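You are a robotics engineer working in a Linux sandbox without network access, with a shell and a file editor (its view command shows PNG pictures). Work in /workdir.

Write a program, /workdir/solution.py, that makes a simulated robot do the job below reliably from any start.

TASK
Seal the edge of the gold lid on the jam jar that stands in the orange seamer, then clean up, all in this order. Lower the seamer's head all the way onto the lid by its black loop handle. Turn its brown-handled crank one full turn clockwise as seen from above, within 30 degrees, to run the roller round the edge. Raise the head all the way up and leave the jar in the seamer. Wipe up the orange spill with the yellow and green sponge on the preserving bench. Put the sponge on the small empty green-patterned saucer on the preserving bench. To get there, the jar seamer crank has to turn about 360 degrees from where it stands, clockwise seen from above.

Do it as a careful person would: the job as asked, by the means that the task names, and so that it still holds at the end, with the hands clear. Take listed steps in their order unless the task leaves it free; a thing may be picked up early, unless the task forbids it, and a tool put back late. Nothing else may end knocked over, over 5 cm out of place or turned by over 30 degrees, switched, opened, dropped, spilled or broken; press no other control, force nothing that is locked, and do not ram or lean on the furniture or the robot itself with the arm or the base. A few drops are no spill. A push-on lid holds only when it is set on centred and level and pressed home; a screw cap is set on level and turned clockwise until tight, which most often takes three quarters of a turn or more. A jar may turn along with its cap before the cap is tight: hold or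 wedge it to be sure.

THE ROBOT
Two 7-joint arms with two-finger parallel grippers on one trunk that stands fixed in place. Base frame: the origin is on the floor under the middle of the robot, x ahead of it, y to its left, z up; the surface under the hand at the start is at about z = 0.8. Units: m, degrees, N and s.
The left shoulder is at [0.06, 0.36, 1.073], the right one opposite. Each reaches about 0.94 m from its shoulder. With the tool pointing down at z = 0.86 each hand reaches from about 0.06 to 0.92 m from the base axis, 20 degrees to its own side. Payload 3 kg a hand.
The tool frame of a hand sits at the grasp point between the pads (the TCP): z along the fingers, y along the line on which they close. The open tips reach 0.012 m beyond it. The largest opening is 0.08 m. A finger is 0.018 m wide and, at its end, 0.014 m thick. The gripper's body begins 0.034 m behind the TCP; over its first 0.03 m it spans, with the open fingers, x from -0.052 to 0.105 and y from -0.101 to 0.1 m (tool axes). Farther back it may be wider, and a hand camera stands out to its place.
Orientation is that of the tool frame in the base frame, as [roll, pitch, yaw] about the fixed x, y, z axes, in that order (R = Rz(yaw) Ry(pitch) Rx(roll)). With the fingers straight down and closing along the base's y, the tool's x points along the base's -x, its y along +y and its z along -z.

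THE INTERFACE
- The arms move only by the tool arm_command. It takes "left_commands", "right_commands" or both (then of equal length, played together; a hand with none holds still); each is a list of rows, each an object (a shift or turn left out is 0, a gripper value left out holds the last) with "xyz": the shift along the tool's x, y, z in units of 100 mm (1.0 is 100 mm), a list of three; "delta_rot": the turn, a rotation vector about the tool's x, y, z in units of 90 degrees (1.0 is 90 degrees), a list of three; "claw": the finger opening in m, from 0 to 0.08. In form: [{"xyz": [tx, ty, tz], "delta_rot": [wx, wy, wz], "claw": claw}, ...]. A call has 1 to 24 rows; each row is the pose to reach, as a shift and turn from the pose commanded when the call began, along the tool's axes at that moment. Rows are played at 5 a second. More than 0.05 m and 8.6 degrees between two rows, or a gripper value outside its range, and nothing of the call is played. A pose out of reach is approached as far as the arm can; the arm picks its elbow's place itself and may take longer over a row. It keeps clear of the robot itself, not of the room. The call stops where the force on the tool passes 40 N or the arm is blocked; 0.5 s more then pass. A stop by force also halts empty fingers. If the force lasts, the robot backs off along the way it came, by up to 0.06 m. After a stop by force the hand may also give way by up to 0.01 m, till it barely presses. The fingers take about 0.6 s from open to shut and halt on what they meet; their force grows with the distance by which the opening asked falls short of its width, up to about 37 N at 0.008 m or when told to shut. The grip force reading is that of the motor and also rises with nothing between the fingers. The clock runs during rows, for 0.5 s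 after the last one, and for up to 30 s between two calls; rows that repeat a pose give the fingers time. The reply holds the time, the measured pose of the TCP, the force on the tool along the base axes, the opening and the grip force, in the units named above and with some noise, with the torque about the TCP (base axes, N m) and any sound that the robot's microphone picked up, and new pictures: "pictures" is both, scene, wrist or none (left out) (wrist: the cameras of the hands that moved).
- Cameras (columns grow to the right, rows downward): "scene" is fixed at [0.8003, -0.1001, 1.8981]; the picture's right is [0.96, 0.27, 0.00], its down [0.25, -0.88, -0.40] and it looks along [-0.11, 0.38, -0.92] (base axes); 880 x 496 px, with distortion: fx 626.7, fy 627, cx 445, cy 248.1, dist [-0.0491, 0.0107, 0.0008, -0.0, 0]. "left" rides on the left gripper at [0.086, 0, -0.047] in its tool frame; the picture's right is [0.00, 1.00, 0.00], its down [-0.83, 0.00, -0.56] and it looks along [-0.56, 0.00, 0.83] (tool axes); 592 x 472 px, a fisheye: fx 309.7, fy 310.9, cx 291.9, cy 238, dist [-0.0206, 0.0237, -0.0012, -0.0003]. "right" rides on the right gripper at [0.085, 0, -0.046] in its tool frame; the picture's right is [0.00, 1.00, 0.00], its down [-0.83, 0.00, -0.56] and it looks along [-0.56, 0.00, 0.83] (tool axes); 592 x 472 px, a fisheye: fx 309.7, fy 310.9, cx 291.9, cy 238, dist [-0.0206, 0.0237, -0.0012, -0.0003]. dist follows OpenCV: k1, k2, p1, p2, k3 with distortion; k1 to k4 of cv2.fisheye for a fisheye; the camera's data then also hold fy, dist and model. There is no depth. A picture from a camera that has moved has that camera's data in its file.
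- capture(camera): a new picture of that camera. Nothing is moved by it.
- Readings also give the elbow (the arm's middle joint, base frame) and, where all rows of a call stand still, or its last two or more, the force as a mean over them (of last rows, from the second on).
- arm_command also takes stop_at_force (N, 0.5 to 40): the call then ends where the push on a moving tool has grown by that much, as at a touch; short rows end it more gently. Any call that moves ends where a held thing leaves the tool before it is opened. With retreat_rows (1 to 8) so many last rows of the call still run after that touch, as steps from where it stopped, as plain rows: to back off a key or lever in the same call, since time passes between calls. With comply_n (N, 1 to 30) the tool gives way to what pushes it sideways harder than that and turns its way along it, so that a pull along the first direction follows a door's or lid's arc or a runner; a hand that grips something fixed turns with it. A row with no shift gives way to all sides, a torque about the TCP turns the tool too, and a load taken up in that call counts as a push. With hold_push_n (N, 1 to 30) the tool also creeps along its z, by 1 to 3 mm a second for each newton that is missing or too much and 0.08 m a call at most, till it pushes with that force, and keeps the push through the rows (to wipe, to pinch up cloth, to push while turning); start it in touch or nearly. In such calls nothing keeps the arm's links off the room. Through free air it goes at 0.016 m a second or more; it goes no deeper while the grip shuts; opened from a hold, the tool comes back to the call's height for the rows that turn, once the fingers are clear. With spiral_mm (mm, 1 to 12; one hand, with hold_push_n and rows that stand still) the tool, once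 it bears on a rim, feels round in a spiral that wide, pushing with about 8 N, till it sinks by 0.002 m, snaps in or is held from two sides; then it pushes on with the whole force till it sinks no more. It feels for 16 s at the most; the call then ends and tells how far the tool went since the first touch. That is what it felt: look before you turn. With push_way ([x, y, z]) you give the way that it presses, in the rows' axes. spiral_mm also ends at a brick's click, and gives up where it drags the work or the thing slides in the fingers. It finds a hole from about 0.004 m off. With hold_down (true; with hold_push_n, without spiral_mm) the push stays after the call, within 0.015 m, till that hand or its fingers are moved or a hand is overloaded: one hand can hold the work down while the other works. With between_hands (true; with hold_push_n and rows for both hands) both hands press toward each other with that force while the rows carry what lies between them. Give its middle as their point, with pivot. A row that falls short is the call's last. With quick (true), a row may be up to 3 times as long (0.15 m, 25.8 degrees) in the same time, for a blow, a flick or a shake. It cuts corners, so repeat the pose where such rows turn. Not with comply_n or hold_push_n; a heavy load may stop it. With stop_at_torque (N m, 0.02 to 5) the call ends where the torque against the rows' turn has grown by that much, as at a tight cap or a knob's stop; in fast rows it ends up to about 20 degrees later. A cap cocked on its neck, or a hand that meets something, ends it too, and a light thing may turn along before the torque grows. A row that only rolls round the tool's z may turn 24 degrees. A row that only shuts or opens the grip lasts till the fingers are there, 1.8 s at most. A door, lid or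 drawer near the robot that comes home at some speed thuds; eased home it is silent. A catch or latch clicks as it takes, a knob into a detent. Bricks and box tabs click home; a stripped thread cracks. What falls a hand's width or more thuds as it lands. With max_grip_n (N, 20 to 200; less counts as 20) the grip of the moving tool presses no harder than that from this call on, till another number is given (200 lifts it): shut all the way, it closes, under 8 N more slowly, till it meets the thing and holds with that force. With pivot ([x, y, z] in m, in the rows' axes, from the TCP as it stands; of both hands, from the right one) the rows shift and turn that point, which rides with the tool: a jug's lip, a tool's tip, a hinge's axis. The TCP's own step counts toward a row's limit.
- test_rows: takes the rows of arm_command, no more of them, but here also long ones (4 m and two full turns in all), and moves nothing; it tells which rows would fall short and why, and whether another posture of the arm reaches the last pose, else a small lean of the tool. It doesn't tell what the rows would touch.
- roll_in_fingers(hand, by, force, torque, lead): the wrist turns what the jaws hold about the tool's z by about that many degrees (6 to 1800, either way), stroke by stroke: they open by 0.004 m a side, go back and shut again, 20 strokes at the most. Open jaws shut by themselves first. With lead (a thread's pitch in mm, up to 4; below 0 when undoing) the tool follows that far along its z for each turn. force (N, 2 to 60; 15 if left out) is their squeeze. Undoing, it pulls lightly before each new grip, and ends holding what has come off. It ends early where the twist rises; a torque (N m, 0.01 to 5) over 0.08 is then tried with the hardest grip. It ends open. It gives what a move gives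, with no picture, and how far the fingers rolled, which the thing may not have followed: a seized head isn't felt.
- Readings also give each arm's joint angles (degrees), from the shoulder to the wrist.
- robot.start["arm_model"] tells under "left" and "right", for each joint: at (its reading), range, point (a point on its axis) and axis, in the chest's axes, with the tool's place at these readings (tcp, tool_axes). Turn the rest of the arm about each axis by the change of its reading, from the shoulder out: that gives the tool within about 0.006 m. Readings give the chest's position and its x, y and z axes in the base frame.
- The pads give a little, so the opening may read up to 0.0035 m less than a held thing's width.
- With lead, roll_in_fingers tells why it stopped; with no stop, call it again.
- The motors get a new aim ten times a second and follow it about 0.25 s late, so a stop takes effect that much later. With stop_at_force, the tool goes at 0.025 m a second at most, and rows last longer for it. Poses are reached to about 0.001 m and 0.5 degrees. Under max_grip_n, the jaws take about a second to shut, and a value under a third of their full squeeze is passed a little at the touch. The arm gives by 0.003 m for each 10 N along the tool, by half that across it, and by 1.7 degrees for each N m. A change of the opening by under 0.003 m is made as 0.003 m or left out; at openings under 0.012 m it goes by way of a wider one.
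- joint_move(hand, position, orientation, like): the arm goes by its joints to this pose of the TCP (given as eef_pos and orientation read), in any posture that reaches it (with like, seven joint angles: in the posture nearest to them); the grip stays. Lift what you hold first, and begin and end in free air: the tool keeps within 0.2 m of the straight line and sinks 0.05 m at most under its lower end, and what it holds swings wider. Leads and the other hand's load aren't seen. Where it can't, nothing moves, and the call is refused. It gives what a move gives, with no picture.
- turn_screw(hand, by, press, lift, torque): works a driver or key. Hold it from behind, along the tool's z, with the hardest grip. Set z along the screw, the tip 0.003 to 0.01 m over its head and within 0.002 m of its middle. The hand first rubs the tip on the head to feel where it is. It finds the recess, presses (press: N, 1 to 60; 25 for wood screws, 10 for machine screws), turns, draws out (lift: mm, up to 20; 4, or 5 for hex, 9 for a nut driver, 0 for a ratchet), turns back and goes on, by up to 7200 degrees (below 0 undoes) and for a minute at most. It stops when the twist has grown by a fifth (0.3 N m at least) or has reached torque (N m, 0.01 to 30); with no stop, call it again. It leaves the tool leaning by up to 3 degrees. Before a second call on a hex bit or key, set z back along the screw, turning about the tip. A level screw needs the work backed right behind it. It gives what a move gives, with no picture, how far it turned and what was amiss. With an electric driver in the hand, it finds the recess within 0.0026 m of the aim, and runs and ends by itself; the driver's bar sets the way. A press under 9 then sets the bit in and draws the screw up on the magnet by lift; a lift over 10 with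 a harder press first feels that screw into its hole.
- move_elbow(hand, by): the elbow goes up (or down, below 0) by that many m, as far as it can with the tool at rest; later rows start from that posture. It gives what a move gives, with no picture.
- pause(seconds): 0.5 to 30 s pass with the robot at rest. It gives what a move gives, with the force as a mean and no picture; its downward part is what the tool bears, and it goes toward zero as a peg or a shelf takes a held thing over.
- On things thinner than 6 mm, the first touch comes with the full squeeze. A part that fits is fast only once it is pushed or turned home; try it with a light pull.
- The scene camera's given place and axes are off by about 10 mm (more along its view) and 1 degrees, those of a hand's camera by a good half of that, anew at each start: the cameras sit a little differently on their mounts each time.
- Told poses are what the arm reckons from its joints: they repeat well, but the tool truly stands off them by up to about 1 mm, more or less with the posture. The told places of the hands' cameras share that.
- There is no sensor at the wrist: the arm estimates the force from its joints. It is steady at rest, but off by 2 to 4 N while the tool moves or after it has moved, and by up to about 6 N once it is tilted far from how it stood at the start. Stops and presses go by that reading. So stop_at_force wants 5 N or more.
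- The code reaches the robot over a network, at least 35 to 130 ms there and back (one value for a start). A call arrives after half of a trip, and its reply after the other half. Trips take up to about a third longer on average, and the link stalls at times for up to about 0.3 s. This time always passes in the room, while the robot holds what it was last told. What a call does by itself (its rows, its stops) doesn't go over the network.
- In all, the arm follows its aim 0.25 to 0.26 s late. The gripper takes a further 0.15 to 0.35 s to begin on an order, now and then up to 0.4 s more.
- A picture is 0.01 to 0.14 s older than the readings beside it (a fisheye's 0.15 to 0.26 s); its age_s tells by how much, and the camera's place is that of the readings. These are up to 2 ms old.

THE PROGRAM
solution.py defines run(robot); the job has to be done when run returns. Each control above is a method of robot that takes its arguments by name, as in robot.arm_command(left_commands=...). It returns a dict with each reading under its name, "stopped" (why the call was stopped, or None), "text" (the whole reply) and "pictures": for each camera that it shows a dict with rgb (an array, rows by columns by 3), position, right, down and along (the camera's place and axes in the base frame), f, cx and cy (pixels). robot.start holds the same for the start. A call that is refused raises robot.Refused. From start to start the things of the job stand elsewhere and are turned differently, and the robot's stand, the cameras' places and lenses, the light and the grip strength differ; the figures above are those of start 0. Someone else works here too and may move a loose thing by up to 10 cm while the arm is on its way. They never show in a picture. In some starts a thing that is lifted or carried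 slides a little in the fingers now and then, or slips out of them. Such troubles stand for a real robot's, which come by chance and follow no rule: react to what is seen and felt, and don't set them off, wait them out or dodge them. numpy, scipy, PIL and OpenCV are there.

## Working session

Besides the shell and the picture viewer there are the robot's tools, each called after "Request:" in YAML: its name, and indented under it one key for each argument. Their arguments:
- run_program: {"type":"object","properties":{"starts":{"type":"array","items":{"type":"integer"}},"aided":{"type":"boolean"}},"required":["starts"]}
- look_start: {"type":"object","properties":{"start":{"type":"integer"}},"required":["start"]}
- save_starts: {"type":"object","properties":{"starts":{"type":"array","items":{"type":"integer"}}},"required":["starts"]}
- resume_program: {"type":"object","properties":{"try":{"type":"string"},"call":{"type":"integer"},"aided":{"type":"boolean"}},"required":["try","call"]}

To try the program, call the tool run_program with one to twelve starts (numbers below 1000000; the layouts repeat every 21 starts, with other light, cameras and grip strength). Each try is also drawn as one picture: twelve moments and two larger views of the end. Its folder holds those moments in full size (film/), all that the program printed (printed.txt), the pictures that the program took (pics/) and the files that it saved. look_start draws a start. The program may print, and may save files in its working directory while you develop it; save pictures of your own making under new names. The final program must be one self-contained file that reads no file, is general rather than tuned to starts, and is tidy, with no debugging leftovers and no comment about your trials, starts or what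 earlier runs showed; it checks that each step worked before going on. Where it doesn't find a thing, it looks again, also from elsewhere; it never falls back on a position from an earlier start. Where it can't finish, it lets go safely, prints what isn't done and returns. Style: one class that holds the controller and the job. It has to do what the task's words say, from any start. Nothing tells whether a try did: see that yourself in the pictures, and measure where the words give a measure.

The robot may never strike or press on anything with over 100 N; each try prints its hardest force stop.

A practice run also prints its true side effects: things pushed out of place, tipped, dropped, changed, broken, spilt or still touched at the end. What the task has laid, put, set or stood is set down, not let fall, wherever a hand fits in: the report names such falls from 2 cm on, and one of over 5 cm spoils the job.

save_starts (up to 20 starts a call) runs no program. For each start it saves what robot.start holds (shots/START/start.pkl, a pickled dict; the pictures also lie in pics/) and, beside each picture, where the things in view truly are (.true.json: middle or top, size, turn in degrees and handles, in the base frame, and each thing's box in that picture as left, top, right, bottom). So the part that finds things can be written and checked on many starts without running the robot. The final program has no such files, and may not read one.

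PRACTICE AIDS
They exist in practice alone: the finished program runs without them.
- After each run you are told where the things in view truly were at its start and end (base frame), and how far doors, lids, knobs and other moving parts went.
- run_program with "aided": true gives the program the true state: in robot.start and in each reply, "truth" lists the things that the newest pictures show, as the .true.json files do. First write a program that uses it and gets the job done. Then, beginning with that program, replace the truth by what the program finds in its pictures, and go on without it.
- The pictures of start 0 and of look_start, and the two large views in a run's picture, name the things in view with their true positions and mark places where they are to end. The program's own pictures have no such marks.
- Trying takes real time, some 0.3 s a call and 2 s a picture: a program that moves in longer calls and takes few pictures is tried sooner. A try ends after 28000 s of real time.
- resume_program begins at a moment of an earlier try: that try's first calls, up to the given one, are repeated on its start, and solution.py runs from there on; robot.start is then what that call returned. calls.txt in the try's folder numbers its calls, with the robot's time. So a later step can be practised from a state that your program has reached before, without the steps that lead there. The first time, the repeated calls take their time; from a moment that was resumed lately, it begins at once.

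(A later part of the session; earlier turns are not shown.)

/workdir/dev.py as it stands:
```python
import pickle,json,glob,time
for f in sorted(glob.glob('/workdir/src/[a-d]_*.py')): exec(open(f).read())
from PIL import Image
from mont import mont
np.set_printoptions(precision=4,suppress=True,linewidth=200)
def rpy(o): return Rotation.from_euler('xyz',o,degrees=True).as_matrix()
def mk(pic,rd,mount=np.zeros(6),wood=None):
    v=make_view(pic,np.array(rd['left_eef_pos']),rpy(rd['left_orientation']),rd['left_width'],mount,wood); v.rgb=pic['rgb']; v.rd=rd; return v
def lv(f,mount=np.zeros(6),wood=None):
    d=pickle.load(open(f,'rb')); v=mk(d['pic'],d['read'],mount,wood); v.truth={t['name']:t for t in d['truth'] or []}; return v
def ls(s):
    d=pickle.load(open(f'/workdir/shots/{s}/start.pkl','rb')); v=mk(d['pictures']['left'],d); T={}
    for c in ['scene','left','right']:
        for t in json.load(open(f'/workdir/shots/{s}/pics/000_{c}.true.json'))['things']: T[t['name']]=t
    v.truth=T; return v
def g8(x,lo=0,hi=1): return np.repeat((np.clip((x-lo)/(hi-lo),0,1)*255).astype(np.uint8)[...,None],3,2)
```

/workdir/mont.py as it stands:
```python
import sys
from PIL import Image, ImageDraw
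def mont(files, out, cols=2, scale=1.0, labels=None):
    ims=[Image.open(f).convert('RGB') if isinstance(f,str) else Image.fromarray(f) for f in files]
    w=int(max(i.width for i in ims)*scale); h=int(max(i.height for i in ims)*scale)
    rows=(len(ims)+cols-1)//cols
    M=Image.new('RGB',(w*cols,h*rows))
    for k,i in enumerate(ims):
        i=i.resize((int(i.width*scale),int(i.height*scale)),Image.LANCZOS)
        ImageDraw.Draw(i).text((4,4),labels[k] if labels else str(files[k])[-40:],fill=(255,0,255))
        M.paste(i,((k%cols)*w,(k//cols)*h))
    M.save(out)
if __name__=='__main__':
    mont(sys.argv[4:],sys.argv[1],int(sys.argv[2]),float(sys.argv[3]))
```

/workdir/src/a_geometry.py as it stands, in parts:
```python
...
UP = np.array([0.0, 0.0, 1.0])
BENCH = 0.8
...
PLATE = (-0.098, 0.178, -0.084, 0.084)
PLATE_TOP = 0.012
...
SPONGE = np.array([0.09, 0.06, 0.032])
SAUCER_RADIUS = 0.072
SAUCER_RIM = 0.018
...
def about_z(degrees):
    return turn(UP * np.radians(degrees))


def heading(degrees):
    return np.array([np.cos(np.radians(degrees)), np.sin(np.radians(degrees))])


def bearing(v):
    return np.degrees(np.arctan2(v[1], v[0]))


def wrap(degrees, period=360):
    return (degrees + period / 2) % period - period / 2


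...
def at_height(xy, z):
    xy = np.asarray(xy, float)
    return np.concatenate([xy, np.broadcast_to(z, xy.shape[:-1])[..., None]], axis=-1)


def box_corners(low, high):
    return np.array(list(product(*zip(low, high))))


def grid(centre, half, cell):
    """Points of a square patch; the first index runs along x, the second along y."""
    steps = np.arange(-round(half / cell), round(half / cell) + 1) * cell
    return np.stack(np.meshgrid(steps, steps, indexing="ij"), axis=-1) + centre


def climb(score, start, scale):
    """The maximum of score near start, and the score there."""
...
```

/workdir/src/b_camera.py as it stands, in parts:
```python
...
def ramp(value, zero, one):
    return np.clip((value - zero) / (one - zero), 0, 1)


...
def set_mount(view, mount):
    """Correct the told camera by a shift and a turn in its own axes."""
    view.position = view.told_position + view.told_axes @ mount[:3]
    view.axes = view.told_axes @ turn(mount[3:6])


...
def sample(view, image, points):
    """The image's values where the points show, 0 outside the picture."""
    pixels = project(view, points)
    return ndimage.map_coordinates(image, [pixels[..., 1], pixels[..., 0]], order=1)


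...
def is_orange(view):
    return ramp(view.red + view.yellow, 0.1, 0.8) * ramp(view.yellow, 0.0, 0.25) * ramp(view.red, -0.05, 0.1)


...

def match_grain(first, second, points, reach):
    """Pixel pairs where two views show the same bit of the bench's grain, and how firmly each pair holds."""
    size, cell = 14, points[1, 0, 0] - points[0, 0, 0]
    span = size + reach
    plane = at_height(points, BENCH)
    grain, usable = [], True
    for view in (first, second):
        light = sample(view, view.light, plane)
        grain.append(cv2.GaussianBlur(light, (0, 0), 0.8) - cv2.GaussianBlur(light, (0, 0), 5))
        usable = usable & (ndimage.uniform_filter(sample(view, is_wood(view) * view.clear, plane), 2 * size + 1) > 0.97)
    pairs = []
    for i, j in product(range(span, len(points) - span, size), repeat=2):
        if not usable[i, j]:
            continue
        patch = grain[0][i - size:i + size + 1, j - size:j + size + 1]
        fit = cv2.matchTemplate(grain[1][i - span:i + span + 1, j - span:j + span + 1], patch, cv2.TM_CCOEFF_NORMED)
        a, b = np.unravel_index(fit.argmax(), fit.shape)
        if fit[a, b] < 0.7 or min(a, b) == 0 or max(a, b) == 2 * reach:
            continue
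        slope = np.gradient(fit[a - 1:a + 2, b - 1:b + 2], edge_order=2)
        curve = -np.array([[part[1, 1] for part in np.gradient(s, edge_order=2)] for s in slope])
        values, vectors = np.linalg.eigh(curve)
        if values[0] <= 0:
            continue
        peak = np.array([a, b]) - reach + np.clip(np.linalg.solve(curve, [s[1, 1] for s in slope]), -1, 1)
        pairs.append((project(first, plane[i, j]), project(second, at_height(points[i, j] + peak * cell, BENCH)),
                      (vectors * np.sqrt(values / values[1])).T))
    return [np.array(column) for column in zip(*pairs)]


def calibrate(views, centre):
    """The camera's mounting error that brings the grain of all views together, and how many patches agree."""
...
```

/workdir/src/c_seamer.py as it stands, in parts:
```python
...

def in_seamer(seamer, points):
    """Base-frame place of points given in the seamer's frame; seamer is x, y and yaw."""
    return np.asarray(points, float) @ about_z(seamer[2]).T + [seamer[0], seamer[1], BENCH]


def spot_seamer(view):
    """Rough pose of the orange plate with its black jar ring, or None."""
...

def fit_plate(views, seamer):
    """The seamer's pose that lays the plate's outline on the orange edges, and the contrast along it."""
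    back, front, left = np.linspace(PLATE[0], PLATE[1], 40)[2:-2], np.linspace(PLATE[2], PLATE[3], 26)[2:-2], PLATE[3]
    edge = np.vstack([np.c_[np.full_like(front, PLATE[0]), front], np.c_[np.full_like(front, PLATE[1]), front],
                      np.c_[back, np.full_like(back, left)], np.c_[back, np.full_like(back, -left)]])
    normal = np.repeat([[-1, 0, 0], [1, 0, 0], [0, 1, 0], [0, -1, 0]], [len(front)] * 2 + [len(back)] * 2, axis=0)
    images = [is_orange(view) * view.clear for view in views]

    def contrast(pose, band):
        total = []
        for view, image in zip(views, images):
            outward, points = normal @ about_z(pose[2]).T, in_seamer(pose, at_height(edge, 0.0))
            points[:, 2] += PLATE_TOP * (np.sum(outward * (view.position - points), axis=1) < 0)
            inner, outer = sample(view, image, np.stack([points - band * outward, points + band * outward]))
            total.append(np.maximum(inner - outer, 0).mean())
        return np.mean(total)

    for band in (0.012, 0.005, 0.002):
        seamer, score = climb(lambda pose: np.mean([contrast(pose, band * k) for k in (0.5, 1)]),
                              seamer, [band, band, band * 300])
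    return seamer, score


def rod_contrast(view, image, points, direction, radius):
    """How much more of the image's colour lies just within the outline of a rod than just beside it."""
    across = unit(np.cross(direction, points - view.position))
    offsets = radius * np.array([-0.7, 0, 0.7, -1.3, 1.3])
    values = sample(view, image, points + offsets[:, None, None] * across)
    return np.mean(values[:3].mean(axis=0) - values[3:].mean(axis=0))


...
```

```bash
cd /workdir && python - <<'E'
s=open('src/c_seamer.py').read()
i=s.index('def fit_plate'); j=s.index('def rod_contrast')
s=s[:i]+'''def fit_plate(views, seamer):
    """The seamer's pose that lays the plate's outline on the orange edges, and the contrast along it."""
    return fit_block(views, [is_orange(view) * view.clear for view in views], seamer, PLATE, 0.0, PLATE_TOP)


'''+s[j:]
s=s.replace('''def in_seamer(seamer, points):
    """Base-frame place of points given in the seamer's frame; seamer is x, y and yaw."""
    return np.asarray(points, float) @ about_z(seamer[2]).T + [seamer[0], seamer[1], BENCH]


''','').replace('in_seamer','placed')
open('src/c_seamer.py','w').write(s)
s=open('src/a_geometry.py').read()
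s=s.replace('def box_corners','''def placed(pose, points):
    """Base-frame place of points given in the frame of a thing that stands on the bench at x, y, yaw."""
    return np.asarray(points, float) @ about_z(pose[2]).T + [pose[0], pose[1], BENCH]


def box_corners''')
open('src/a_geometry.py','w').write(s)
s=open('src/b_camera.py').read()
s=s.replace('def match_grain','''def fit_block(views, images, pose, extent, bottom, top):
    """The pose near the given one where a block's outline lies on the images' edges, and the contrast along it."""
    x0, x1, y0, y1 = extent
    corners = np.array([[x0, y0], [x1, y0], [x1, y1], [x0, y1], [x0, y0]])
    edge = np.vstack([np.linspace(a, b, 26)[3:-3] for a, b in zip(corners, corners[1:])])
    normal = np.repeat([[0, -1, 0], [1, 0, 0], [0, 1, 0], [-1, 0, 0]], 20, axis=0)

    def contrast(trial, band):
        outward, base = normal @ about_z(trial[2]).T, placed(trial, at_height(edge, bottom))
        total = 0.0
        for view, image in zip(views, images):
            hidden = np.sum(outward * (view.position - base), axis=1) < 0
            points = base + np.outer(hidden * (top - bottom), UP)
            values = sample(view, image, points + band * np.array([-1, -0.5, 0.5, 1])[:, None, None] * outward)
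            total += np.maximum(values[:2] - values[:1:-1], 0).mean()
        return total / len(views)

    for band in (0.012, 0.005, 0.002):
        pose, score = climb(lambda trial: contrast(trial, band), pose, [band, band, np.degrees(band / x1)])
    return pose, score


def match_grain''')
open('src/b_camera.py','w').write(s)
E
cat > src/d_bench.py <<'E'

# ---------------------------------------------------------------- finding the things on the bench

def is_green(view):
    return ramp(view.red, -0.35, -0.75) * ramp(view.yellow, -0.25, -0.05)


def is_sponge(view):
    return np.maximum(is_green(view), ramp(view.yellow - view.red, 0.2, 0.6) * ramp(view.red, 0.1, 0.0))


def is_white(view):
    return ramp(view.red + view.yellow, -0.15, -0.45) * ramp(view.light, 0.0, 0.3) * ramp(view.yellow, 0.1, -0.1)


def blend(views, images, points):
    """Mean of the images at the points over the views that see them, and the number of those views."""
    seen = np.array([sample(view, view.clear, points) > 0.99 for view in views])
    values = np.array([sample(view, image, points) for view, image in zip(views, images)])
    return (values * seen).sum(axis=0) / np.maximum(seen.sum(axis=0), 1), seen.sum(axis=0)


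def patches(mask, points, least_area):
    """The points of each connected patch of the mask, largest first."""
    cell = points[1, 0, 0] - points[0, 0, 0]
    labels, count = ndimage.label(mask)
    found = [points[labels == k] for k in range(1, count + 1)]
    return sorted((patch for patch in found if len(patch) * cell ** 2 >= least_area), key=len, reverse=True)


def find_sponge(view, near, reach):
    """The sponge's pose and its size as it lies (flat or on edge), or None."""
    points = grid(near, reach, 0.002)
    plane = at_height(points, BENCH + 0.028)
    green, image = sample(view, is_green(view) * view.clear, plane), is_sponge(view) * view.clear
    best = SimpleNamespace(score=0.0)
    for patch in patches(ndimage.binary_opening(green > 0.5), points, 3e-4)[:4]:
        centre, sides, angle = cv2.minAreaRect(patch.astype(np.float32))
        if max(sides) > 1.6 * SPONGE[0]:
            continue
        start = np.r_[centre, angle + 90 * (sides[1] > sides[0])]
        for size in (SPONGE, SPONGE[[0, 2, 1]]):
            extent = np.array([-1, 1, -1, 1]) * np.repeat(size[:2], 2) / 2
            pose, score = fit_block([view], [image], start, extent, 0.0, size[2])
            if score > best.score:
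                best = SimpleNamespace(pose=pose, size=size, score=score)
    return best if best.score > 0.4 else None


def find_saucer(view, near, reach):
    """Middle of the small white saucer with the green pattern, or None; part of it may be hidden."""
    white = is_white(view) * view.clear
    radial = heading(np.arange(0, 360, 5.0)).T

    def contrast(centres, band):
        radii = SAUCER_RADIUS + np.array([-band, band])[:, None, None]
        values = sample(view, white, at_height(centres[..., None, None, :] + radii * radial, BENCH + SAUCER_RIM))
        return np.maximum(values[..., 0, :] - values[..., 1, :], 0).mean(axis=-1)

    points = grid(near, reach, 0.005)
    scores = contrast(points, 0.005)
    peaks = (scores == ndimage.maximum_filter(scores, 15)) & (scores > 0.25)
    for start in points[peaks][np.argsort(-scores[peaks])]:
        centre, score = climb(lambda trial: contrast(trial, 0.002) + contrast(trial, 0.004), start, [0.003, 0.003])
        band = at_height(centre + np.linspace(0.75, 0.9, 8)[:, None, None] * SAUCER_RADIUS * radial, BENCH + 0.015)
        red, light, sponge = (sample(view, image, band) for image in (view.red, view.light, is_sponge(view)))
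        china = (sample(view, white, band) > 0.5) & (sponge < 0.1)
        if score > 0.5 and china.sum() > 50 and np.polyfit(light[china], red[china], 1)[0] > 0.05:
            return centre
    return None


def stain(view, points):
    """Where a view shows a thin orange film at the bench's height, and where it shows that or bare bench."""
    plane = at_height(points, BENCH)
    red, yellow, light, clear = (cv2.GaussianBlur(sample(view, image, plane), (0, 0), 0.7)
                                 for image in (view.red, view.yellow, view.light, view.clear))
    tint = red + yellow + 0.45 * light
    bare = (np.hypot(red, yellow) < 0.13) & (np.abs(light) < 0.6) & (clear > 0.99)
    weight = bare.astype(np.float32)
    tint -= cv2.GaussianBlur(tint * weight, (0, 0), 12) / (cv2.GaussianBlur(weight, (0, 0), 12) + 1e-3)
    film = (tint > 0.13) & (tint < 0.6) & (red > 0.03) & (yellow < 0.4) & (light > -0.35) & (clear > 0.99)
    return film, film | bare


def find_spill(views, near, reach):
    """Patches of orange film that lie flat on the bench: the views that see the bench there agree on them."""
    points = grid(near, reach, 0.002)
    film, open_bench = np.sum([stain(view, points) for view in views], axis=0)
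    agreed = (film >= min(2, len(views))) & (film > 0.7 * open_bench)
    return patches(ndimage.binary_opening(agreed, np.ones((3, 3))), points, 6e-5)


def find_standing(views, seamer):
    """Jars, jugs and other coloured things that stand up from the bench, as rows of x, y, radius, bottom, top."""
    points = grid(placed(seamer, [-0.15, 0.1, 0])[:2], 0.45, 0.003)
    images = [ramp(view.red + view.yellow, 0.4, 0.6) * ramp(view.red, 0.1, 0.2) for view in views]
    local = (points - seamer[:2]) @ about_z(seamer[2])[:2, :2]
    solid = np.zeros(points.shape[:2], bool)
    for height in np.arange(0.04, 0.17, 0.01):
        colour, count = blend(views, images, at_height(points, BENCH + height))
        solid |= (colour > 0.9) & (count >= 3)
    solid &= (local[..., 0] < PLATE[0] - 0.02) | (np.abs(local[..., 1]) > PLATE[3] + 0.02)
    found = []
    for patch in patches(ndimage.binary_opening(solid), points, 3e-4):
        centre, radius = cv2.minEnclosingCircle(patch.astype(np.float32))
        found.append([*centre, radius + 0.004, BENCH, BENCH + 0.13])
    return np.reshape(found, (-1, 5))

E
cat > t9.py <<'E'
from t3 import *
import dev
ims=[]
for r,N in [(r,('v0','va','v1','v2','v3','v5','v4')) for r in ('011_start18','011_start13','011_start5')]+[('009_start9',('v0','s2','v1','v2','v3','v4','s1'))]:
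    V=[lv(f'runs/{r}/{n}.pkl') for n in N]; T=V[0].truth
    P=np.array(T['jar seamer crank']['pivot'][:2]); a=spot_seamer(V[0])
    m,n=calibrate(V[:5],P+[-.15,.03]); set_mount(V[6],m); set_mount(V[5],m)
    b,sc=fit_plate(V[:5],a); print(r,((b[:2]-P)*1000).round(1),b[2].round(2),round(sc,3))
    C=np.array(T['sponge']['corners'])[:,:2]; e=max([C[1]-C[0],C[2]-C[1]],key=np.linalg.norm)
    t=time.time()
    for v in V[:5]:
        s=find_sponge(v,P+[-.2,0],.45); c=find_saucer(v,P+[-.2,0],.45)
        print('  sponge',s and (((s.pose[:2]-C.mean(0))*1000).round(1),wrap(s.pose[2]-bearing(e),180).round(1),s.size[1],round(s.score,2)),'saucer',None if c is None else ((c-T['saucer']['centre'][:2])*1000).round(1))
    print('  spill',[(len(p)*.04,(p.mean(0)-P).round(3)) for p in find_spill(V[:5],P+[-.2,0],.45)])
    print('  stand',(find_standing(V[:5],b)[:,:3]-[*P,0]).round(3).tolist(),time.time()-t)
    if '5' in r or '18' in r: ims+=[x for v in V[1:3] for x in (v.rgb,g8(is_sponge(v)*v.clear),g8(is_white(v)*v.clear))]
mont(ims,'v/a.png',6,.5,['']*12)
E
python t9.py
```

```text
011_start18 [-0.3 -0.5] 0.08 0.325
  sponge (array([ 0.1, -0.2]), np.float64(0.2), np.float64(0.06), np.float64(0.5)) saucer [-2.9  1.7]
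  sponge (array([ 0.6, -0.3]), np.float64(0.6), np.float64(0.06), np.float64(0.57)) saucer [ 1.2 -1. ]
  sponge (array([2.6, 2. ]), np.float64(0.6), np.float64(0.032), np.float64(0.47)) saucer [1.5 0.9]
  sponge (array([ 2.5, -0.8]), np.float64(0.7), np.float64(0.06), np.float64(0.46)) saucer [2.  0.7]
  sponge (array([ 2.8, -1.1]), np.float64(0.6), np.float64(0.06), np.float64(0.46)) saucer None
  spill [(31.04, array([-0.208, -0.073])), (8.32, array([ 0.001, -0.088])), (1.8, array([-0.054, -0.063])), (1.68, array([-0.094, -0.023])), (1.28, array([-0.095, -0.063])), (1.08, array([-0.089, -0.088])), (0.84, array([-0.094,  0.006])), (0.6, array([0.087, 0.083]))]
  stand [[0.022, -0.261, 0.085], [-0.041, 0.41, 0.083], [-0.278, 0.153, 0.045]] 6.333301067352295
011_start13 [ 1.  -1.2] 0.03 0.329
  sponge (array([ 1.6, -2.1]), np.float64(-0.4), np.float64(0.06), np.float64(0.51)) saucer [-3.2  1.9]
  sponge (array([2.7, 1.2]), np.float64(-0.4), np.float64(0.06), np.float64(0.51)) saucer [-1.1  1.3]
  sponge (array([ 3.6, -1.8]), np.float64(-0.6), np.float64(0.06), np.float64(0.58)) saucer [0.3 2.7]
  sponge (array([ 3.2, -0. ]), np.float64(0.2), np.float64(0.06), np.float64(0.53)) saucer [ 3.9 -0.8]
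  sponge (array([30. , 16.9]), np.float64(-89.8), np.float64(0.032), np.float64(0.41)) saucer None
  spill [(31.52, array([-0.207, -0.073])), (3.7600000000000002, array([-0.09 , -0.012])), (2.4, array([ 0.045, -0.088])), (2.04, array([-0.   , -0.088])), (1.36, array([-0.094, -0.064])), (0.84, array([-0.094, -0.04 ])), (0.64, array([-0.093, -0.086]))]
  stand [[-0.017, 0.414, 0.105], [0.022, -0.26, 0.118], [-0.278, 0.151, 0.041]] 6.0278706550598145
011_start5 [0.6 0.2] 0.02 0.324
  sponge (array([ 2. , -0.7]), np.float64(-0.0), np.float64(0.06), np.float64(0.58)) saucer [ 4.1 -0.6]
  sponge (array([15.6, -0.4]), np.float64(0.5), np.float64(0.032), np.float64(0.48)) saucer [1.3 1.9]
  sponge (array([-0.5, -1.7]), np.float64(0.4), np.float64(0.06), np.float64(0.71)) saucer [0.2 3.6]
  sponge (array([ 0.2, -1.1]), np.float64(0.8), np.float64(0.06), np.float64(0.49)) saucer [ 2.2 -1.3]
  sponge None saucer None
  spill [(40.52, array([-0.209, -0.071])), (1.8, array([-0.042, -0.089])), (0.88, array([-0.094,  0.078])), (0.84, array([ 0.038, -0.088])), (0.72, array([-0.089, -0.014])), (0.72, array([ 0.007, -0.088])), (0.6, array([-0.094, -0.032])), (0.6, array([ 0.022, -0.088]))]
  stand [[0.028, -0.267, 0.101], [-0.031, 0.399, 0.068], [-0.28, 0.153, 0.043], [-0.073, 0.468, 0.018]] 6.065704107284546
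009_start9 [-0.2  1.8] 0.34 0.281
  sponge (array([2.7, 0.5]), np.float64(-2.1), np.float64(0.06), np.float64(0.44)) saucer [-3.1  4.8]
  sponge (array([2.2, 1. ]), np.float64(0.2), np.float64(0.06), np.float64(0.62)) saucer [-3.   5.3]
  sponge (array([ 0.8, -2.8]), np.float64(-1.2), np.float64(0.032), np.float64(0.5)) saucer [4.8 0.6]
  sponge (array([ 2.8, -0.4]), np.float64(0.7), np.float64(0.06), np.float64(0.5)) saucer [ 4.5 -1.9]
  sponge (array([-13.1,   4.7]), np.float64(0.1), np.float64(0.032), np.float64(0.46)) saucer None
  spill [(31.0, array([-0.208, -0.07 ])), (7.88, array([-0.092, -0.031])), (4.16, array([ 0.01 , -0.086])), (1.56, array([-0.091, -0.084])), (0.84, array([-0.058, -0.086]))]
  stand [[0.008, 0.44, 0.142], [0.022, -0.252, 0.117], [-0.279, 0.153, 0.04], [0.247, -0.118, 0.043], [-0.077, 0.467, 0.019]] 6.071675539016724
```

View /workdir/v/a.png

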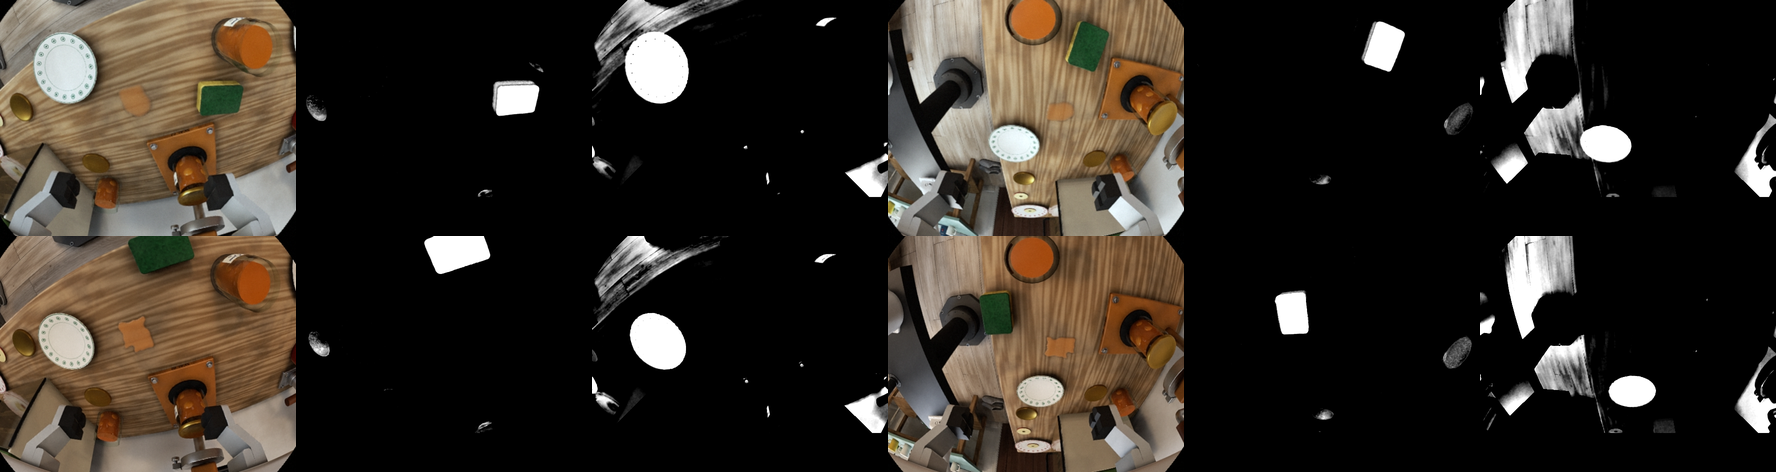

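```bash
cd /workdir && python - <<'E'
import re,numpy as np
P=np.array([.91,.29])
for l in open('runs/006_start2/printed.txt'):
    m=re.match(r'(\S*) t (\S+) p (\[.*?\]) err (\[.*?\]) F (\[.*?\]) T (\[.*?\]) w (\S+) g (\S+) q (\[.*?\]) (\[.*?\]) (.*)',l)
    if not m or not 38<float(m[2])<150: continue
    p=np.array(eval(m[3])); d=p[:2]-P
    if m[1]=='back': continue
    print(m[1][:8].ljust(8),'a %5.1f r %4.1f z %.3f'%((180-np.degrees(np.arctan2(d[1],d[0])))%360,1000*np.hypot(*d),p[2]),m[10],m[5],m[7],m[9],m[11][:50] if len(m[11])>4 else '')
E
grep -h reset runs/009*/printed.txt
```

```text
grip     a   0.3 r 81.1 z 1.073 [0.1042, -0.4] [-0.4, -3.6, 0.4] 0.0218 [42, 32, -39, 104, 20, 0, -175] 
crank30  a  26.8 r 80.9 z 1.074 [0.1042, 26.5] [-5.4, -13.0, 1.0] 0.0221 [-39, 36, 47, 102, -8, 3, -204] 
grip     a  26.7 r 80.7 z 1.074 [0.1042, 26.6] [-2.7, -4.2, -0.7] 0.0449 [-39, 36, 47, 102, -8, 3, -204] 
grip     a  30.3 r 80.9 z 1.072 [0.1042, 27.7] [1.5, -6.8, 1.0] 0.0218 [25, 30, -27, 103, -7, -3, -156] 
crank60  a  59.3 r 80.3 z 1.073 [0.1042, 56.8] [-5.4, -11.8, 4.5] 0.0218 [-43, 46, 51, 93, -23, 7, -197] 
grip     a  58.8 r 78.9 z 1.073 [0.1042, 56.9] [-1.9, -2.4, 0.3] 0.0449 [-42, 45, 50, 93, -23, 7, -196] 
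grip     a  61.7 r 82.5 z 1.070 [0.1042, 56.9] [2.3, -7.7, 1.2] 0.0218 [14, 34, -20, 95, -23, -4, -145] 
crank90  a  90.1 r 81.9 z 1.071 [0.1042, 85.1] [-11.4, -13.2, 1.2] 0.0218 [-40, 55, 53, 80, -30, 11, -197] 
grip     a  90.4 r 80.0 z 1.072 [0.1042, 85.1] [-2.2, -4.0, -0.2] 0.0449 [-40, 55, 52, 80, -30, 11, -196] 
grip     a  91.7 r 86.5 z 1.070 [0.1042, 85.1] [-1.3, -3.8, 0.7] 0.0214 [6, 41, -13, 82, -28, -2, -142] 
crank120 a 120.0 r 85.9 z 1.071 [0.1042, 112.9] [-8.9, -2.8, 0.5] 0.0214 [-33, 64, 53, 65, -30, 14, -200] 
grip     a 120.0 r 85.9 z 1.071 [0.1042, 112.8] [-1.6, -1.3, -1.4] 0.0452 [-33, 64, 53, 65, -31, 14, -200] 
grip     a 119.4 r 91.3 z 1.069 [0.1042, 114.0] [0.8, 1.9, -0.1] 0.0214 [1, 51, -7, 66, -34, 4, -138] 
crank150 a 146.5 r 91.1 z 1.069 [0.1042, 140.3] [-4.7, 6.7, -0.3] 0.0211 [-22, 72, 52, 46, -28, 19, -203] 
grip     a 146.5 r 91.1 z 1.069 [0.1042, 140.2] [-1.6, -2.7, -1.0] 0.0452 [-22, 72, 52, 46, -28, 19, -204] 
grip     a 147.0 r 92.3 z 1.068 [0.1042, 144.8] [2.2, 4.4, 1.9] 0.0218 [-1, 61, 1, 47, -39, 12, -139] 
crank180 a 171.4 r 90.6 z 1.069 [0.1042, 169.3] [29.1, 13.2, 1.6] 0.0218 [-10, 77, 46, 28, -19, 22, -209] 
grip     a 171.1 r 89.7 z 1.069 [0.1042, 169.3] [-2.7, -2.8, -0.6] 0.0449 [-10, 77, 47, 29, -19, 22, -210] 
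grip     a 176.2 r 88.4 z 1.069 [0.1042, 176.5] [-5.7, 1.1, 0.8] 0.0218 [3, 72, 3, 29, -36, 21, -142] 
crank210 a 205.8 r 88.2 z 1.069 [0.1042, 205.9] [14.8, 0.8, 1.2] 0.0221 [-12, 74, 48, 39, -32, 17, -196] 
grip     a 205.8 r 88.1 z 1.069 [0.1042, 206.0] [-1.1, -3.3, -0.2] 0.0449 [-12, 74, 48, 39, -32, 17, -196] 
grip     a 206.0 r 86.4 z 1.069 [0.1042, 206.8] [-3.6, 0.8, -0.7] 0.0218 [5, 66, 4, 38, -45, 21, -132] 
crank240 a 235.0 r 86.0 z 1.070 [0.1042, 235.5] [9.3, -2.3, 0.7] 0.0218 [-16, 64, 43, 58, -39, 10, -181] 
grip     a 235.3 r 86.1 z 1.069 [0.1042, 235.8] [-2.4, -3.6, 0.4] 0.0449 [-16, 64, 43, 58, -39, 10, -181] 
grip     a 236.6 r 84.2 z 1.070 [0.1042, 235.8] [-3.1, -0.8, 1.0] 0.0218 [10, 54, -2, 56, -47, 18, -124] 
crank270 a 265.1 r 83.9 z 1.070 [0.1042, 263.8] [8.9, -3.9, -0.7] 0.0218 [-19, 53, 38, 74, -43, 5, -170] 
grip     a 265.1 r 83.9 z 1.070 [0.1042, 263.9] [-1.2, -2.2, 0.7] 0.0449 [-19, 53, 38, 74, -43, 5, -170] 
grip     a 267.2 r 85.1 z 1.072 [0.1042, 264.0] [1.6, -5.3, -0.9] 0.0218 [14, 44, -7, 72, -50, 15, -117] 
crank300 a 295.7 r 85.0 z 1.072 [0.1042, 291.9] [7.1, -10.8, 0.3] 0.0218 [-23, 44, 38, 88, -44, 2, -165] 
grip     a 295.6 r 85.1 z 1.072 [0.1042, 291.9] [0.9, -4.5, 0.3] 0.0449 [-23, 44, 37, 88, -44, 2, -164] 
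grip     a 296.1 r 87.9 z 1.073 [0.1042, 292.9] [-4.2, -11.4, 0.3] 0.0218 [15, 35, -8, 86, -52, 13, -115] 
crank330 a 324.4 r 87.9 z 1.073 [0.1042, 320.9] [-1.9, -18.5, -0.5] 0.0218 [-32, 39, 43, 98, -42, 2, -168] 
grip     a 324.3 r 88.0 z 1.073 [0.1042, 321.0] [0.6, -4.0, -0.5] 0.0449 [-31, 38, 43, 98, -42, 2, -168] 
grip     a 324.9 r 86.4 z 1.073 [0.1042, 324.3] [-2.8, -10.8, 0.0] 0.0218 [15, 28, -11, 95, -54, 9, -113] 
crank360 a 355.0 r 86.5 z 1.074 [0.1042, 354.3] [-15.3, -16.2, -0.4] 0.0221 [-41, 38, 50, 102, -40, 3, -174] 
grip     a 355.0 r 86.5 z 1.074 [0.1042, 354.3] [-1.2, -3.8, -0.6] 0.0449 [-41, 38, 49, 103, -41, 2, -174] 
go       a   3.1 r 136.8 z 1.115 [0.1042, 354.3] [-1.1, -1.6, -1.1] 0.0449 [-21, 16, 22, 115, -40, -3, -148] 
go       a  35.7 r 204.5 z 1.134 [0.1042, 354.3] [-0.8, -4.0, -0.9] 0.0449 [-59, 13, 57, 123, 2, -3, -114] 
go       a  68.6 r 132.1 z 1.016 [0.1042, 354.3] [-1.8, -1.3, -0.2] 0.0449 [-57, 66, 68, 94, -11, 8, -146] 
go       a  97.3 r 82.1 z 0.981 [0.1042, 354.3] [-1.7, -1.6, 0.1] 0.0449 [-43, 73, 64, 76, -12, 11, -147] 
go       a 109.1 r 75.6 z 0.972 [0.1042, 354.3] [-3.5, -2.3, -0.8] 0.0449 [-39, 76, 63, 71, -12, 12, -147] 
reset [ 35.  -7. -38. 121.  -5.  65. -91.] [ -4.  -6.  -0. 121.  -0.  65. -95.] dev 0.003948021049812063
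reset [  54.    9.  -66.  109.    9.   67. -105.] [ -9.   4.   0. 109.   0.  67. -99.] dev 0.015237581970858357
reset [ 27.  -6. -36. 119.  -4.  65. -97.] [  -9.   -4.   -0.  119.    0.   65. -100.] dev 0.002721545764113477
```

```bash
cd /workdir && awk '$3>30 && $3<66' runs/006_start2/printed.txt | cut -c1-165; sed -n 1,12p runs/006_start2/calls.txt | cut -c1-200
```

```text
go t 33.2 p [0.7723, 0.2971, 1.1141] err [4.2 0.1 3.9] F [-2.8, -2.0, 0.7] T [0.19, -0.06, 0.31] w 0.0503 g 0.1 q [10, 14, 0, 116, 32, -4, -210] [0.1042, 0.0]  []
go t 36.8 p [0.8286, 0.2906, 1.0734] err [3.6 0.6 3.4] F [-2.1, -1.3, 0.9] T [0.1, -0.07, 0.33] w 0.0503 g 0.0 q [4, 26, 4, 105, 18, -5, -198] [0.1042, 0.0]  []
back t 38.0 p [0.8287, 0.2907, 1.073] err [3.7 0.7 3. ] F [-1.1, -2.8, 0.3] T [0.27, -0.15, 0.36] w 0.0503 g 0.1 q [42, 32, -39, 104, 21, 0, -175] [0.1042, 0.0]  []
grip t 40.2 p [0.8289, 0.2904, 1.0726] err [3.9 0.4 2.6] F [-0.4, -3.6, 0.4] T [0.21, -0.11, 0.2] w 0.0218 g 24.5 q [42, 32, -39, 104, 20, 0, -175] [0.1042, -0.4]  [
crank30 t 42.3 p [0.8378, 0.3265, 1.0738] err [ 1.4 -6.   3.8] F [-5.4, -13.0, 1.0] T [0.58, -0.41, 0.41] w 0.0221 g 24.9 q [-39, 36, 47, 102, -8, 3, -204] [0.1042, 
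grip t 44.3 p [0.8379, 0.3263, 1.0738] err [ 1.5 -6.2  3.8] F [-2.7, -4.2, -0.7] T [0.25, -0.32, 0.56] w 0.0449 g 0.0 q [-39, 36, 47, 102, -8, 3, -204] [0.1042, 26.6
back t 46.9 p [0.8389, 0.3343, 1.0722] err [2.5 1.8 2.2] F [-2.2, -4.1, -0.4] T [0.41, -0.15, 0.4] w 0.0449 g 0.0 q [25, 30, -28, 104, -7, -3, -156] [0.1042, 26.6]  
grip t 49.1 p [0.8401, 0.3308, 1.0717] err [ 3.7 -1.7  1.7] F [1.5, -6.8, 1.0] T [0.32, 0.06, 0.56] w 0.0218 g 22.8 q [25, 30, -27, 103, -7, -3, -156] [0.1042, 27.7]
crank60 t 51.0 p [0.869, 0.359, 1.0726] err [ 1.5 -4.6  2.6] F [-5.4, -11.8, 4.5] T [0.4, -0.12, 0.3] w 0.0218 g 23.0 q [-43, 46, 51, 93, -23, 7, -197] [0.1042, 56.8
grip t 54.1 p [0.8691, 0.3575, 1.0727] err [ 1.6 -6.1  2.7] F [-1.9, -2.4, 0.3] T [0.12, -0.1, 0.44] w 0.0449 g 0.1 q [-42, 45, 50, 93, -23, 7, -196] [0.1042, 56.9] 
back t 56.7 p [0.8701, 0.3655, 1.07] err [2.6 1.9 0. ] F [-2.8, -4.2, 1.3] T [0.26, -0.17, 0.37] w 0.0449 g 0.0 q [12, 34, -19, 95, -23, -4, -146] [0.1042, 56.9]  []
grip t 58.7 p [0.8709, 0.3626, 1.0698] err [ 3.4 -1.  -0.2] F [2.3, -7.7, 1.2] T [0.31, 0.0, 0.44] w 0.0218 g 24.2 q [14, 34, -20, 95, -23, -4, -145] [0.1042, 56.9] 
crank90 t 60.6 p [0.9101, 0.3719, 1.0708] err [ 0.1 -3.1  0.8] F [-11.4, -13.2, 1.2] T [0.3, -0.17, 0.39] w 0.0218 g 24.6 q [-40, 55, 53, 80, -30, 11, -197] [0.1042,
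grip t 63.4 p [0.9106, 0.37, 1.0716] err [ 0.6 -5.   1.6] F [-2.2, -4.0, -0.2] T [0.24, -0.2, 0.51] w 0.0449 g 0.1 q [-40, 55, 52, 80, -30, 11, -196] [0.1042, 85.1] 
back t 65.2 p [0.9127, 0.3762, 1.0702] err [2.7 1.2 0.2] F [-3.2, -3.6, -0.3] T [0.29, -0.2, 0.34] w 0.0449 g 0.1 q [6, 41, -13, 82, -28, -2, -142] [0.1042, 85.1]  [
1 3.7 s arm_command
2 3.8 s capture
3 7.9 s arm_command
4 8.0 s capture
5 9.6 s arm_command
6 9.7 s capture
7 13.2 s arm_command
8 15.5 s arm_command
9 15.7 s capture
10 17.1 s arm_command
11 19.2 s arm_command
12 20.9 s arm_command
```

```bash
cd /workdir && grep -n '^go\|^grip' runs/007_start2/printed.txt | sed -n '1,4p;17,27p' | cut -c1-165; awk '$3>14 && $3<34' runs/006_start2/printed.txt | cut -c1-170
```

```text
1:go t 152.1 p [0.9352, 0.3605, 0.9745] err [ 0.   0.1 -5. ] F [-3.7, -2.9, -8.8] T [0.09, -0.83, 0.08] w 0.0207 g 31.5 q [-39, 76, 64, 71, -13, 12, -148] [0.1041, 3
2:go t 153.1 p [0.9352, 0.3605, 0.9746] err [ 0.   0.1 -9.9] F [-4.6, -2.3, -20.0] T [0.06, -0.96, 0.05] w 0.0207 g 31.0 q [-40, 76, 64, 71, -13, 12, -148] [0.104, 3
3:go t 154.1 p [0.9353, 0.3603, 0.978] err [  0.1  -0.1 -11.5] F [-9.3, -2.9, -23.9] T [0.04, -1.02, 0.15] w 0.0207 g 31.1 q [-40, 76, 64, 71, -12, 12, -148] [0.1007
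4:go t 155.2 p [0.9351, 0.3603, 0.9844] err [ -0.1  -0.1 -10.1] F [-4.2, -4.5, -26.6] T [0.2, -0.67, -0.04] w 0.0207 g 31.2 q [-40, 75, 64, 71, -12, 12, -147] [0.094
17:go t 166.2 p [0.9351, 0.3602, 1.0518] err [-0.1 -0.2 -7.7] F [-10.3, -5.3, -22.6] T [0.17, -0.48, 0.06] w 0.0207 g 30.9 q [-40, 68, 64, 71, -12, 16, -142] [0.027,
18:go t 167.1 p [0.9351, 0.3604, 1.0568] err [-0.1  0.  -7.7] F [-10.0, -5.2, -24.4] T [-0.05, -0.81, 0.11] w 0.0207 g 30.8 q [-40, 68, 64, 71, -12, 17, -142] [0.021
19:go t 167.9 p [0.9351, 0.3603, 1.0619] err [-0.1 -0.1 -7.6] F [-13.9, -6.5, -25.1] T [0.04, -0.92, 0.17] w 0.0207 g 30.6 q [-40, 68, 64, 71, -12, 17, -142] [0.0168
20:go t 168.7 p [0.9352, 0.3603, 1.0667] err [ 0.  -0.1 -7.8] F [-13.6, -6.7, -25.0] T [0.07, -0.69, 0.18] w 0.0207 g 30.9 q [-40, 67, 64, 70, -11, 18, -141] [0.0121
21:go t 169.6 p [0.9351, 0.3605, 1.0718] err [-0.1  0.1 -7.7] F [-14.8, -6.2, -23.8] T [0.13, -0.85, 0.18] w 0.0207 g 31.3 q [-40, 67, 64, 70, -11, 18, -141] [0.007,
22:go t 170.5 p [0.9353, 0.3605, 1.0765] err [ 0.1  0.1 -8. ] F [-14.1, -5.5, -22.9] T [0.15, -0.66, 0.05] w 0.0207 g 31.0 q [-40, 66, 64, 70, -11, 18, -141] [0.0023
23:go t 171.3 p [0.9353, 0.3603, 1.0789] err [  0.1  -0.1 -10.6] F [-15.0, -4.8, -28.0] T [0.08, -0.6, 0.05] w 0.0207 g 30.9 q [-40, 66, 64, 70, -11, 18, -141] [-0.0
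24:go t 172.1 p [0.9353, 0.3603, 1.0789] err [  0.1  -0.1 -15.6] F [-16.5, -4.6, -36.1] T [0.05, -0.83, 0.16] w 0.0207 g 30.8 q [-40, 66, 64, 70, -11, 19, -140] [-0.
25:grip t 174.4 p [0.9339, 0.3603, 1.0799] err [ -1.3  -0.1 -14.6] F [-2.5, -2.7, -0.4] T [0.05, -0.22, 0.52] w 0.0452 g 0.0 q [-40, 66, 65, 71, -12, 18, -141] [0.0,
26:go t 175.8 p [0.8641, 0.4128, 1.1344] err [ 4.4  0.5 12.2] F [-2.2, -2.8, -0.1] T [0.21, -0.2, 0.59] w 0.0452 g 0.1 q [-59, 56, 72, 91, -10, 16, -139] [0.0, 354.3
27:go t 178.2 p [0.6894, 0.4307, 1.1789] err [-0.6  0.7 -1.1] F [-1.2, -3.7, 0.1] T [0.38, -0.06, 0.41] w 0.0799 g 0.1 q [-117, 13, 112, 126, -8, 14, -108] [0.0, 354
go t 15.5 p [0.8602, 0.4125, 1.0798] err [-0.6 -0.5  0.5] F [-0.5, -3.1, -0.5] T [0.01, -0.06, 0.4] w 0.0449 g 0.0 q [13, 34, -28, 87, 97, 48, -195] [0.04, 0.0]  []
go t 17.1 p [0.9196, 0.3704, 1.0458] err [-0.6 -1.   0.3] F [-2.7, -2.6, -1.2] T [0.07, -0.2, 0.46] w 0.0449 g 0.1 q [12, 47, -25, 71, 98, 44, -189] [0.04, 0.0]  []
go t 19.2 p [0.9343, 0.3603, 1.0375] err [-0.7 -0.7  0.5] F [-1.6, -1.7, -0.4] T [0.09, -0.17, 0.41] w 0.0449 g 0.0 q [12, 51, -25, 66, 98, 44, -187] [0.04, 0.0]  []
grip t 20.9 p [0.9348, 0.3606, 1.0372] err [-0.2 -0.4  0.2] F [-2.0, -3.7, 0.1] T [0.19, -0.48, 0.17] w 0.0197 g 31.1 q [11, 51, -24, 66, 98, 44, -189] [0.0412, 0.0]  []
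go t 24.7 p [0.9345, 0.3603, 0.9741] err [-0.5 -0.7 17.1] F [-1.2, -4.0, 2.3] T [0.32, -0.46, 0.11] w 0.0194 g 30.1 q [10, 56, -23, 65, 104, 43, -196] [0.1042, 0.0] STOP 
grip t 26.4 p [0.9348, 0.3603, 0.9731] err [ 0.3  0.  -1. ] F [-1.1, -2.1, -0.8] T [0.02, -0.07, 0.37] w 0.0452 g 0.0 q [10, 56, -23, 65, 103, 43, -194] [0.1042, 0.0]  []
go t 27.8 p [0.8613, 0.4121, 1.0168] err [ 1.  -0.2  0.4] F [-1.3, -2.3, -1.1] T [-0.02, -0.21, 0.38] w 0.0452 g 0.1 q [10, 38, -24, 88, 102, 48, -202] [0.1042, 0.0]  []
go t 29.8 p [0.7442, 0.4098, 1.134] err [ 4.2 -0.2  4. ] F [-1.7, -3.1, -0.3] T [0.16, -0.15, 0.33] w 0.0503 g 0.0 q [31, 9, -32, 116, 69, 7, -167] [0.1042, 0.0]  []
go t 33.2 p [0.7723, 0.2971, 1.1141] err [4.2 0.1 3.9] F [-2.8, -2.0, 0.7] T [0.19, -0.06, 0.31] w 0.0503 g 0.1 q [10, 14, 0, 116, 32, -4, -210] [0.1042, 0.0]  []
```

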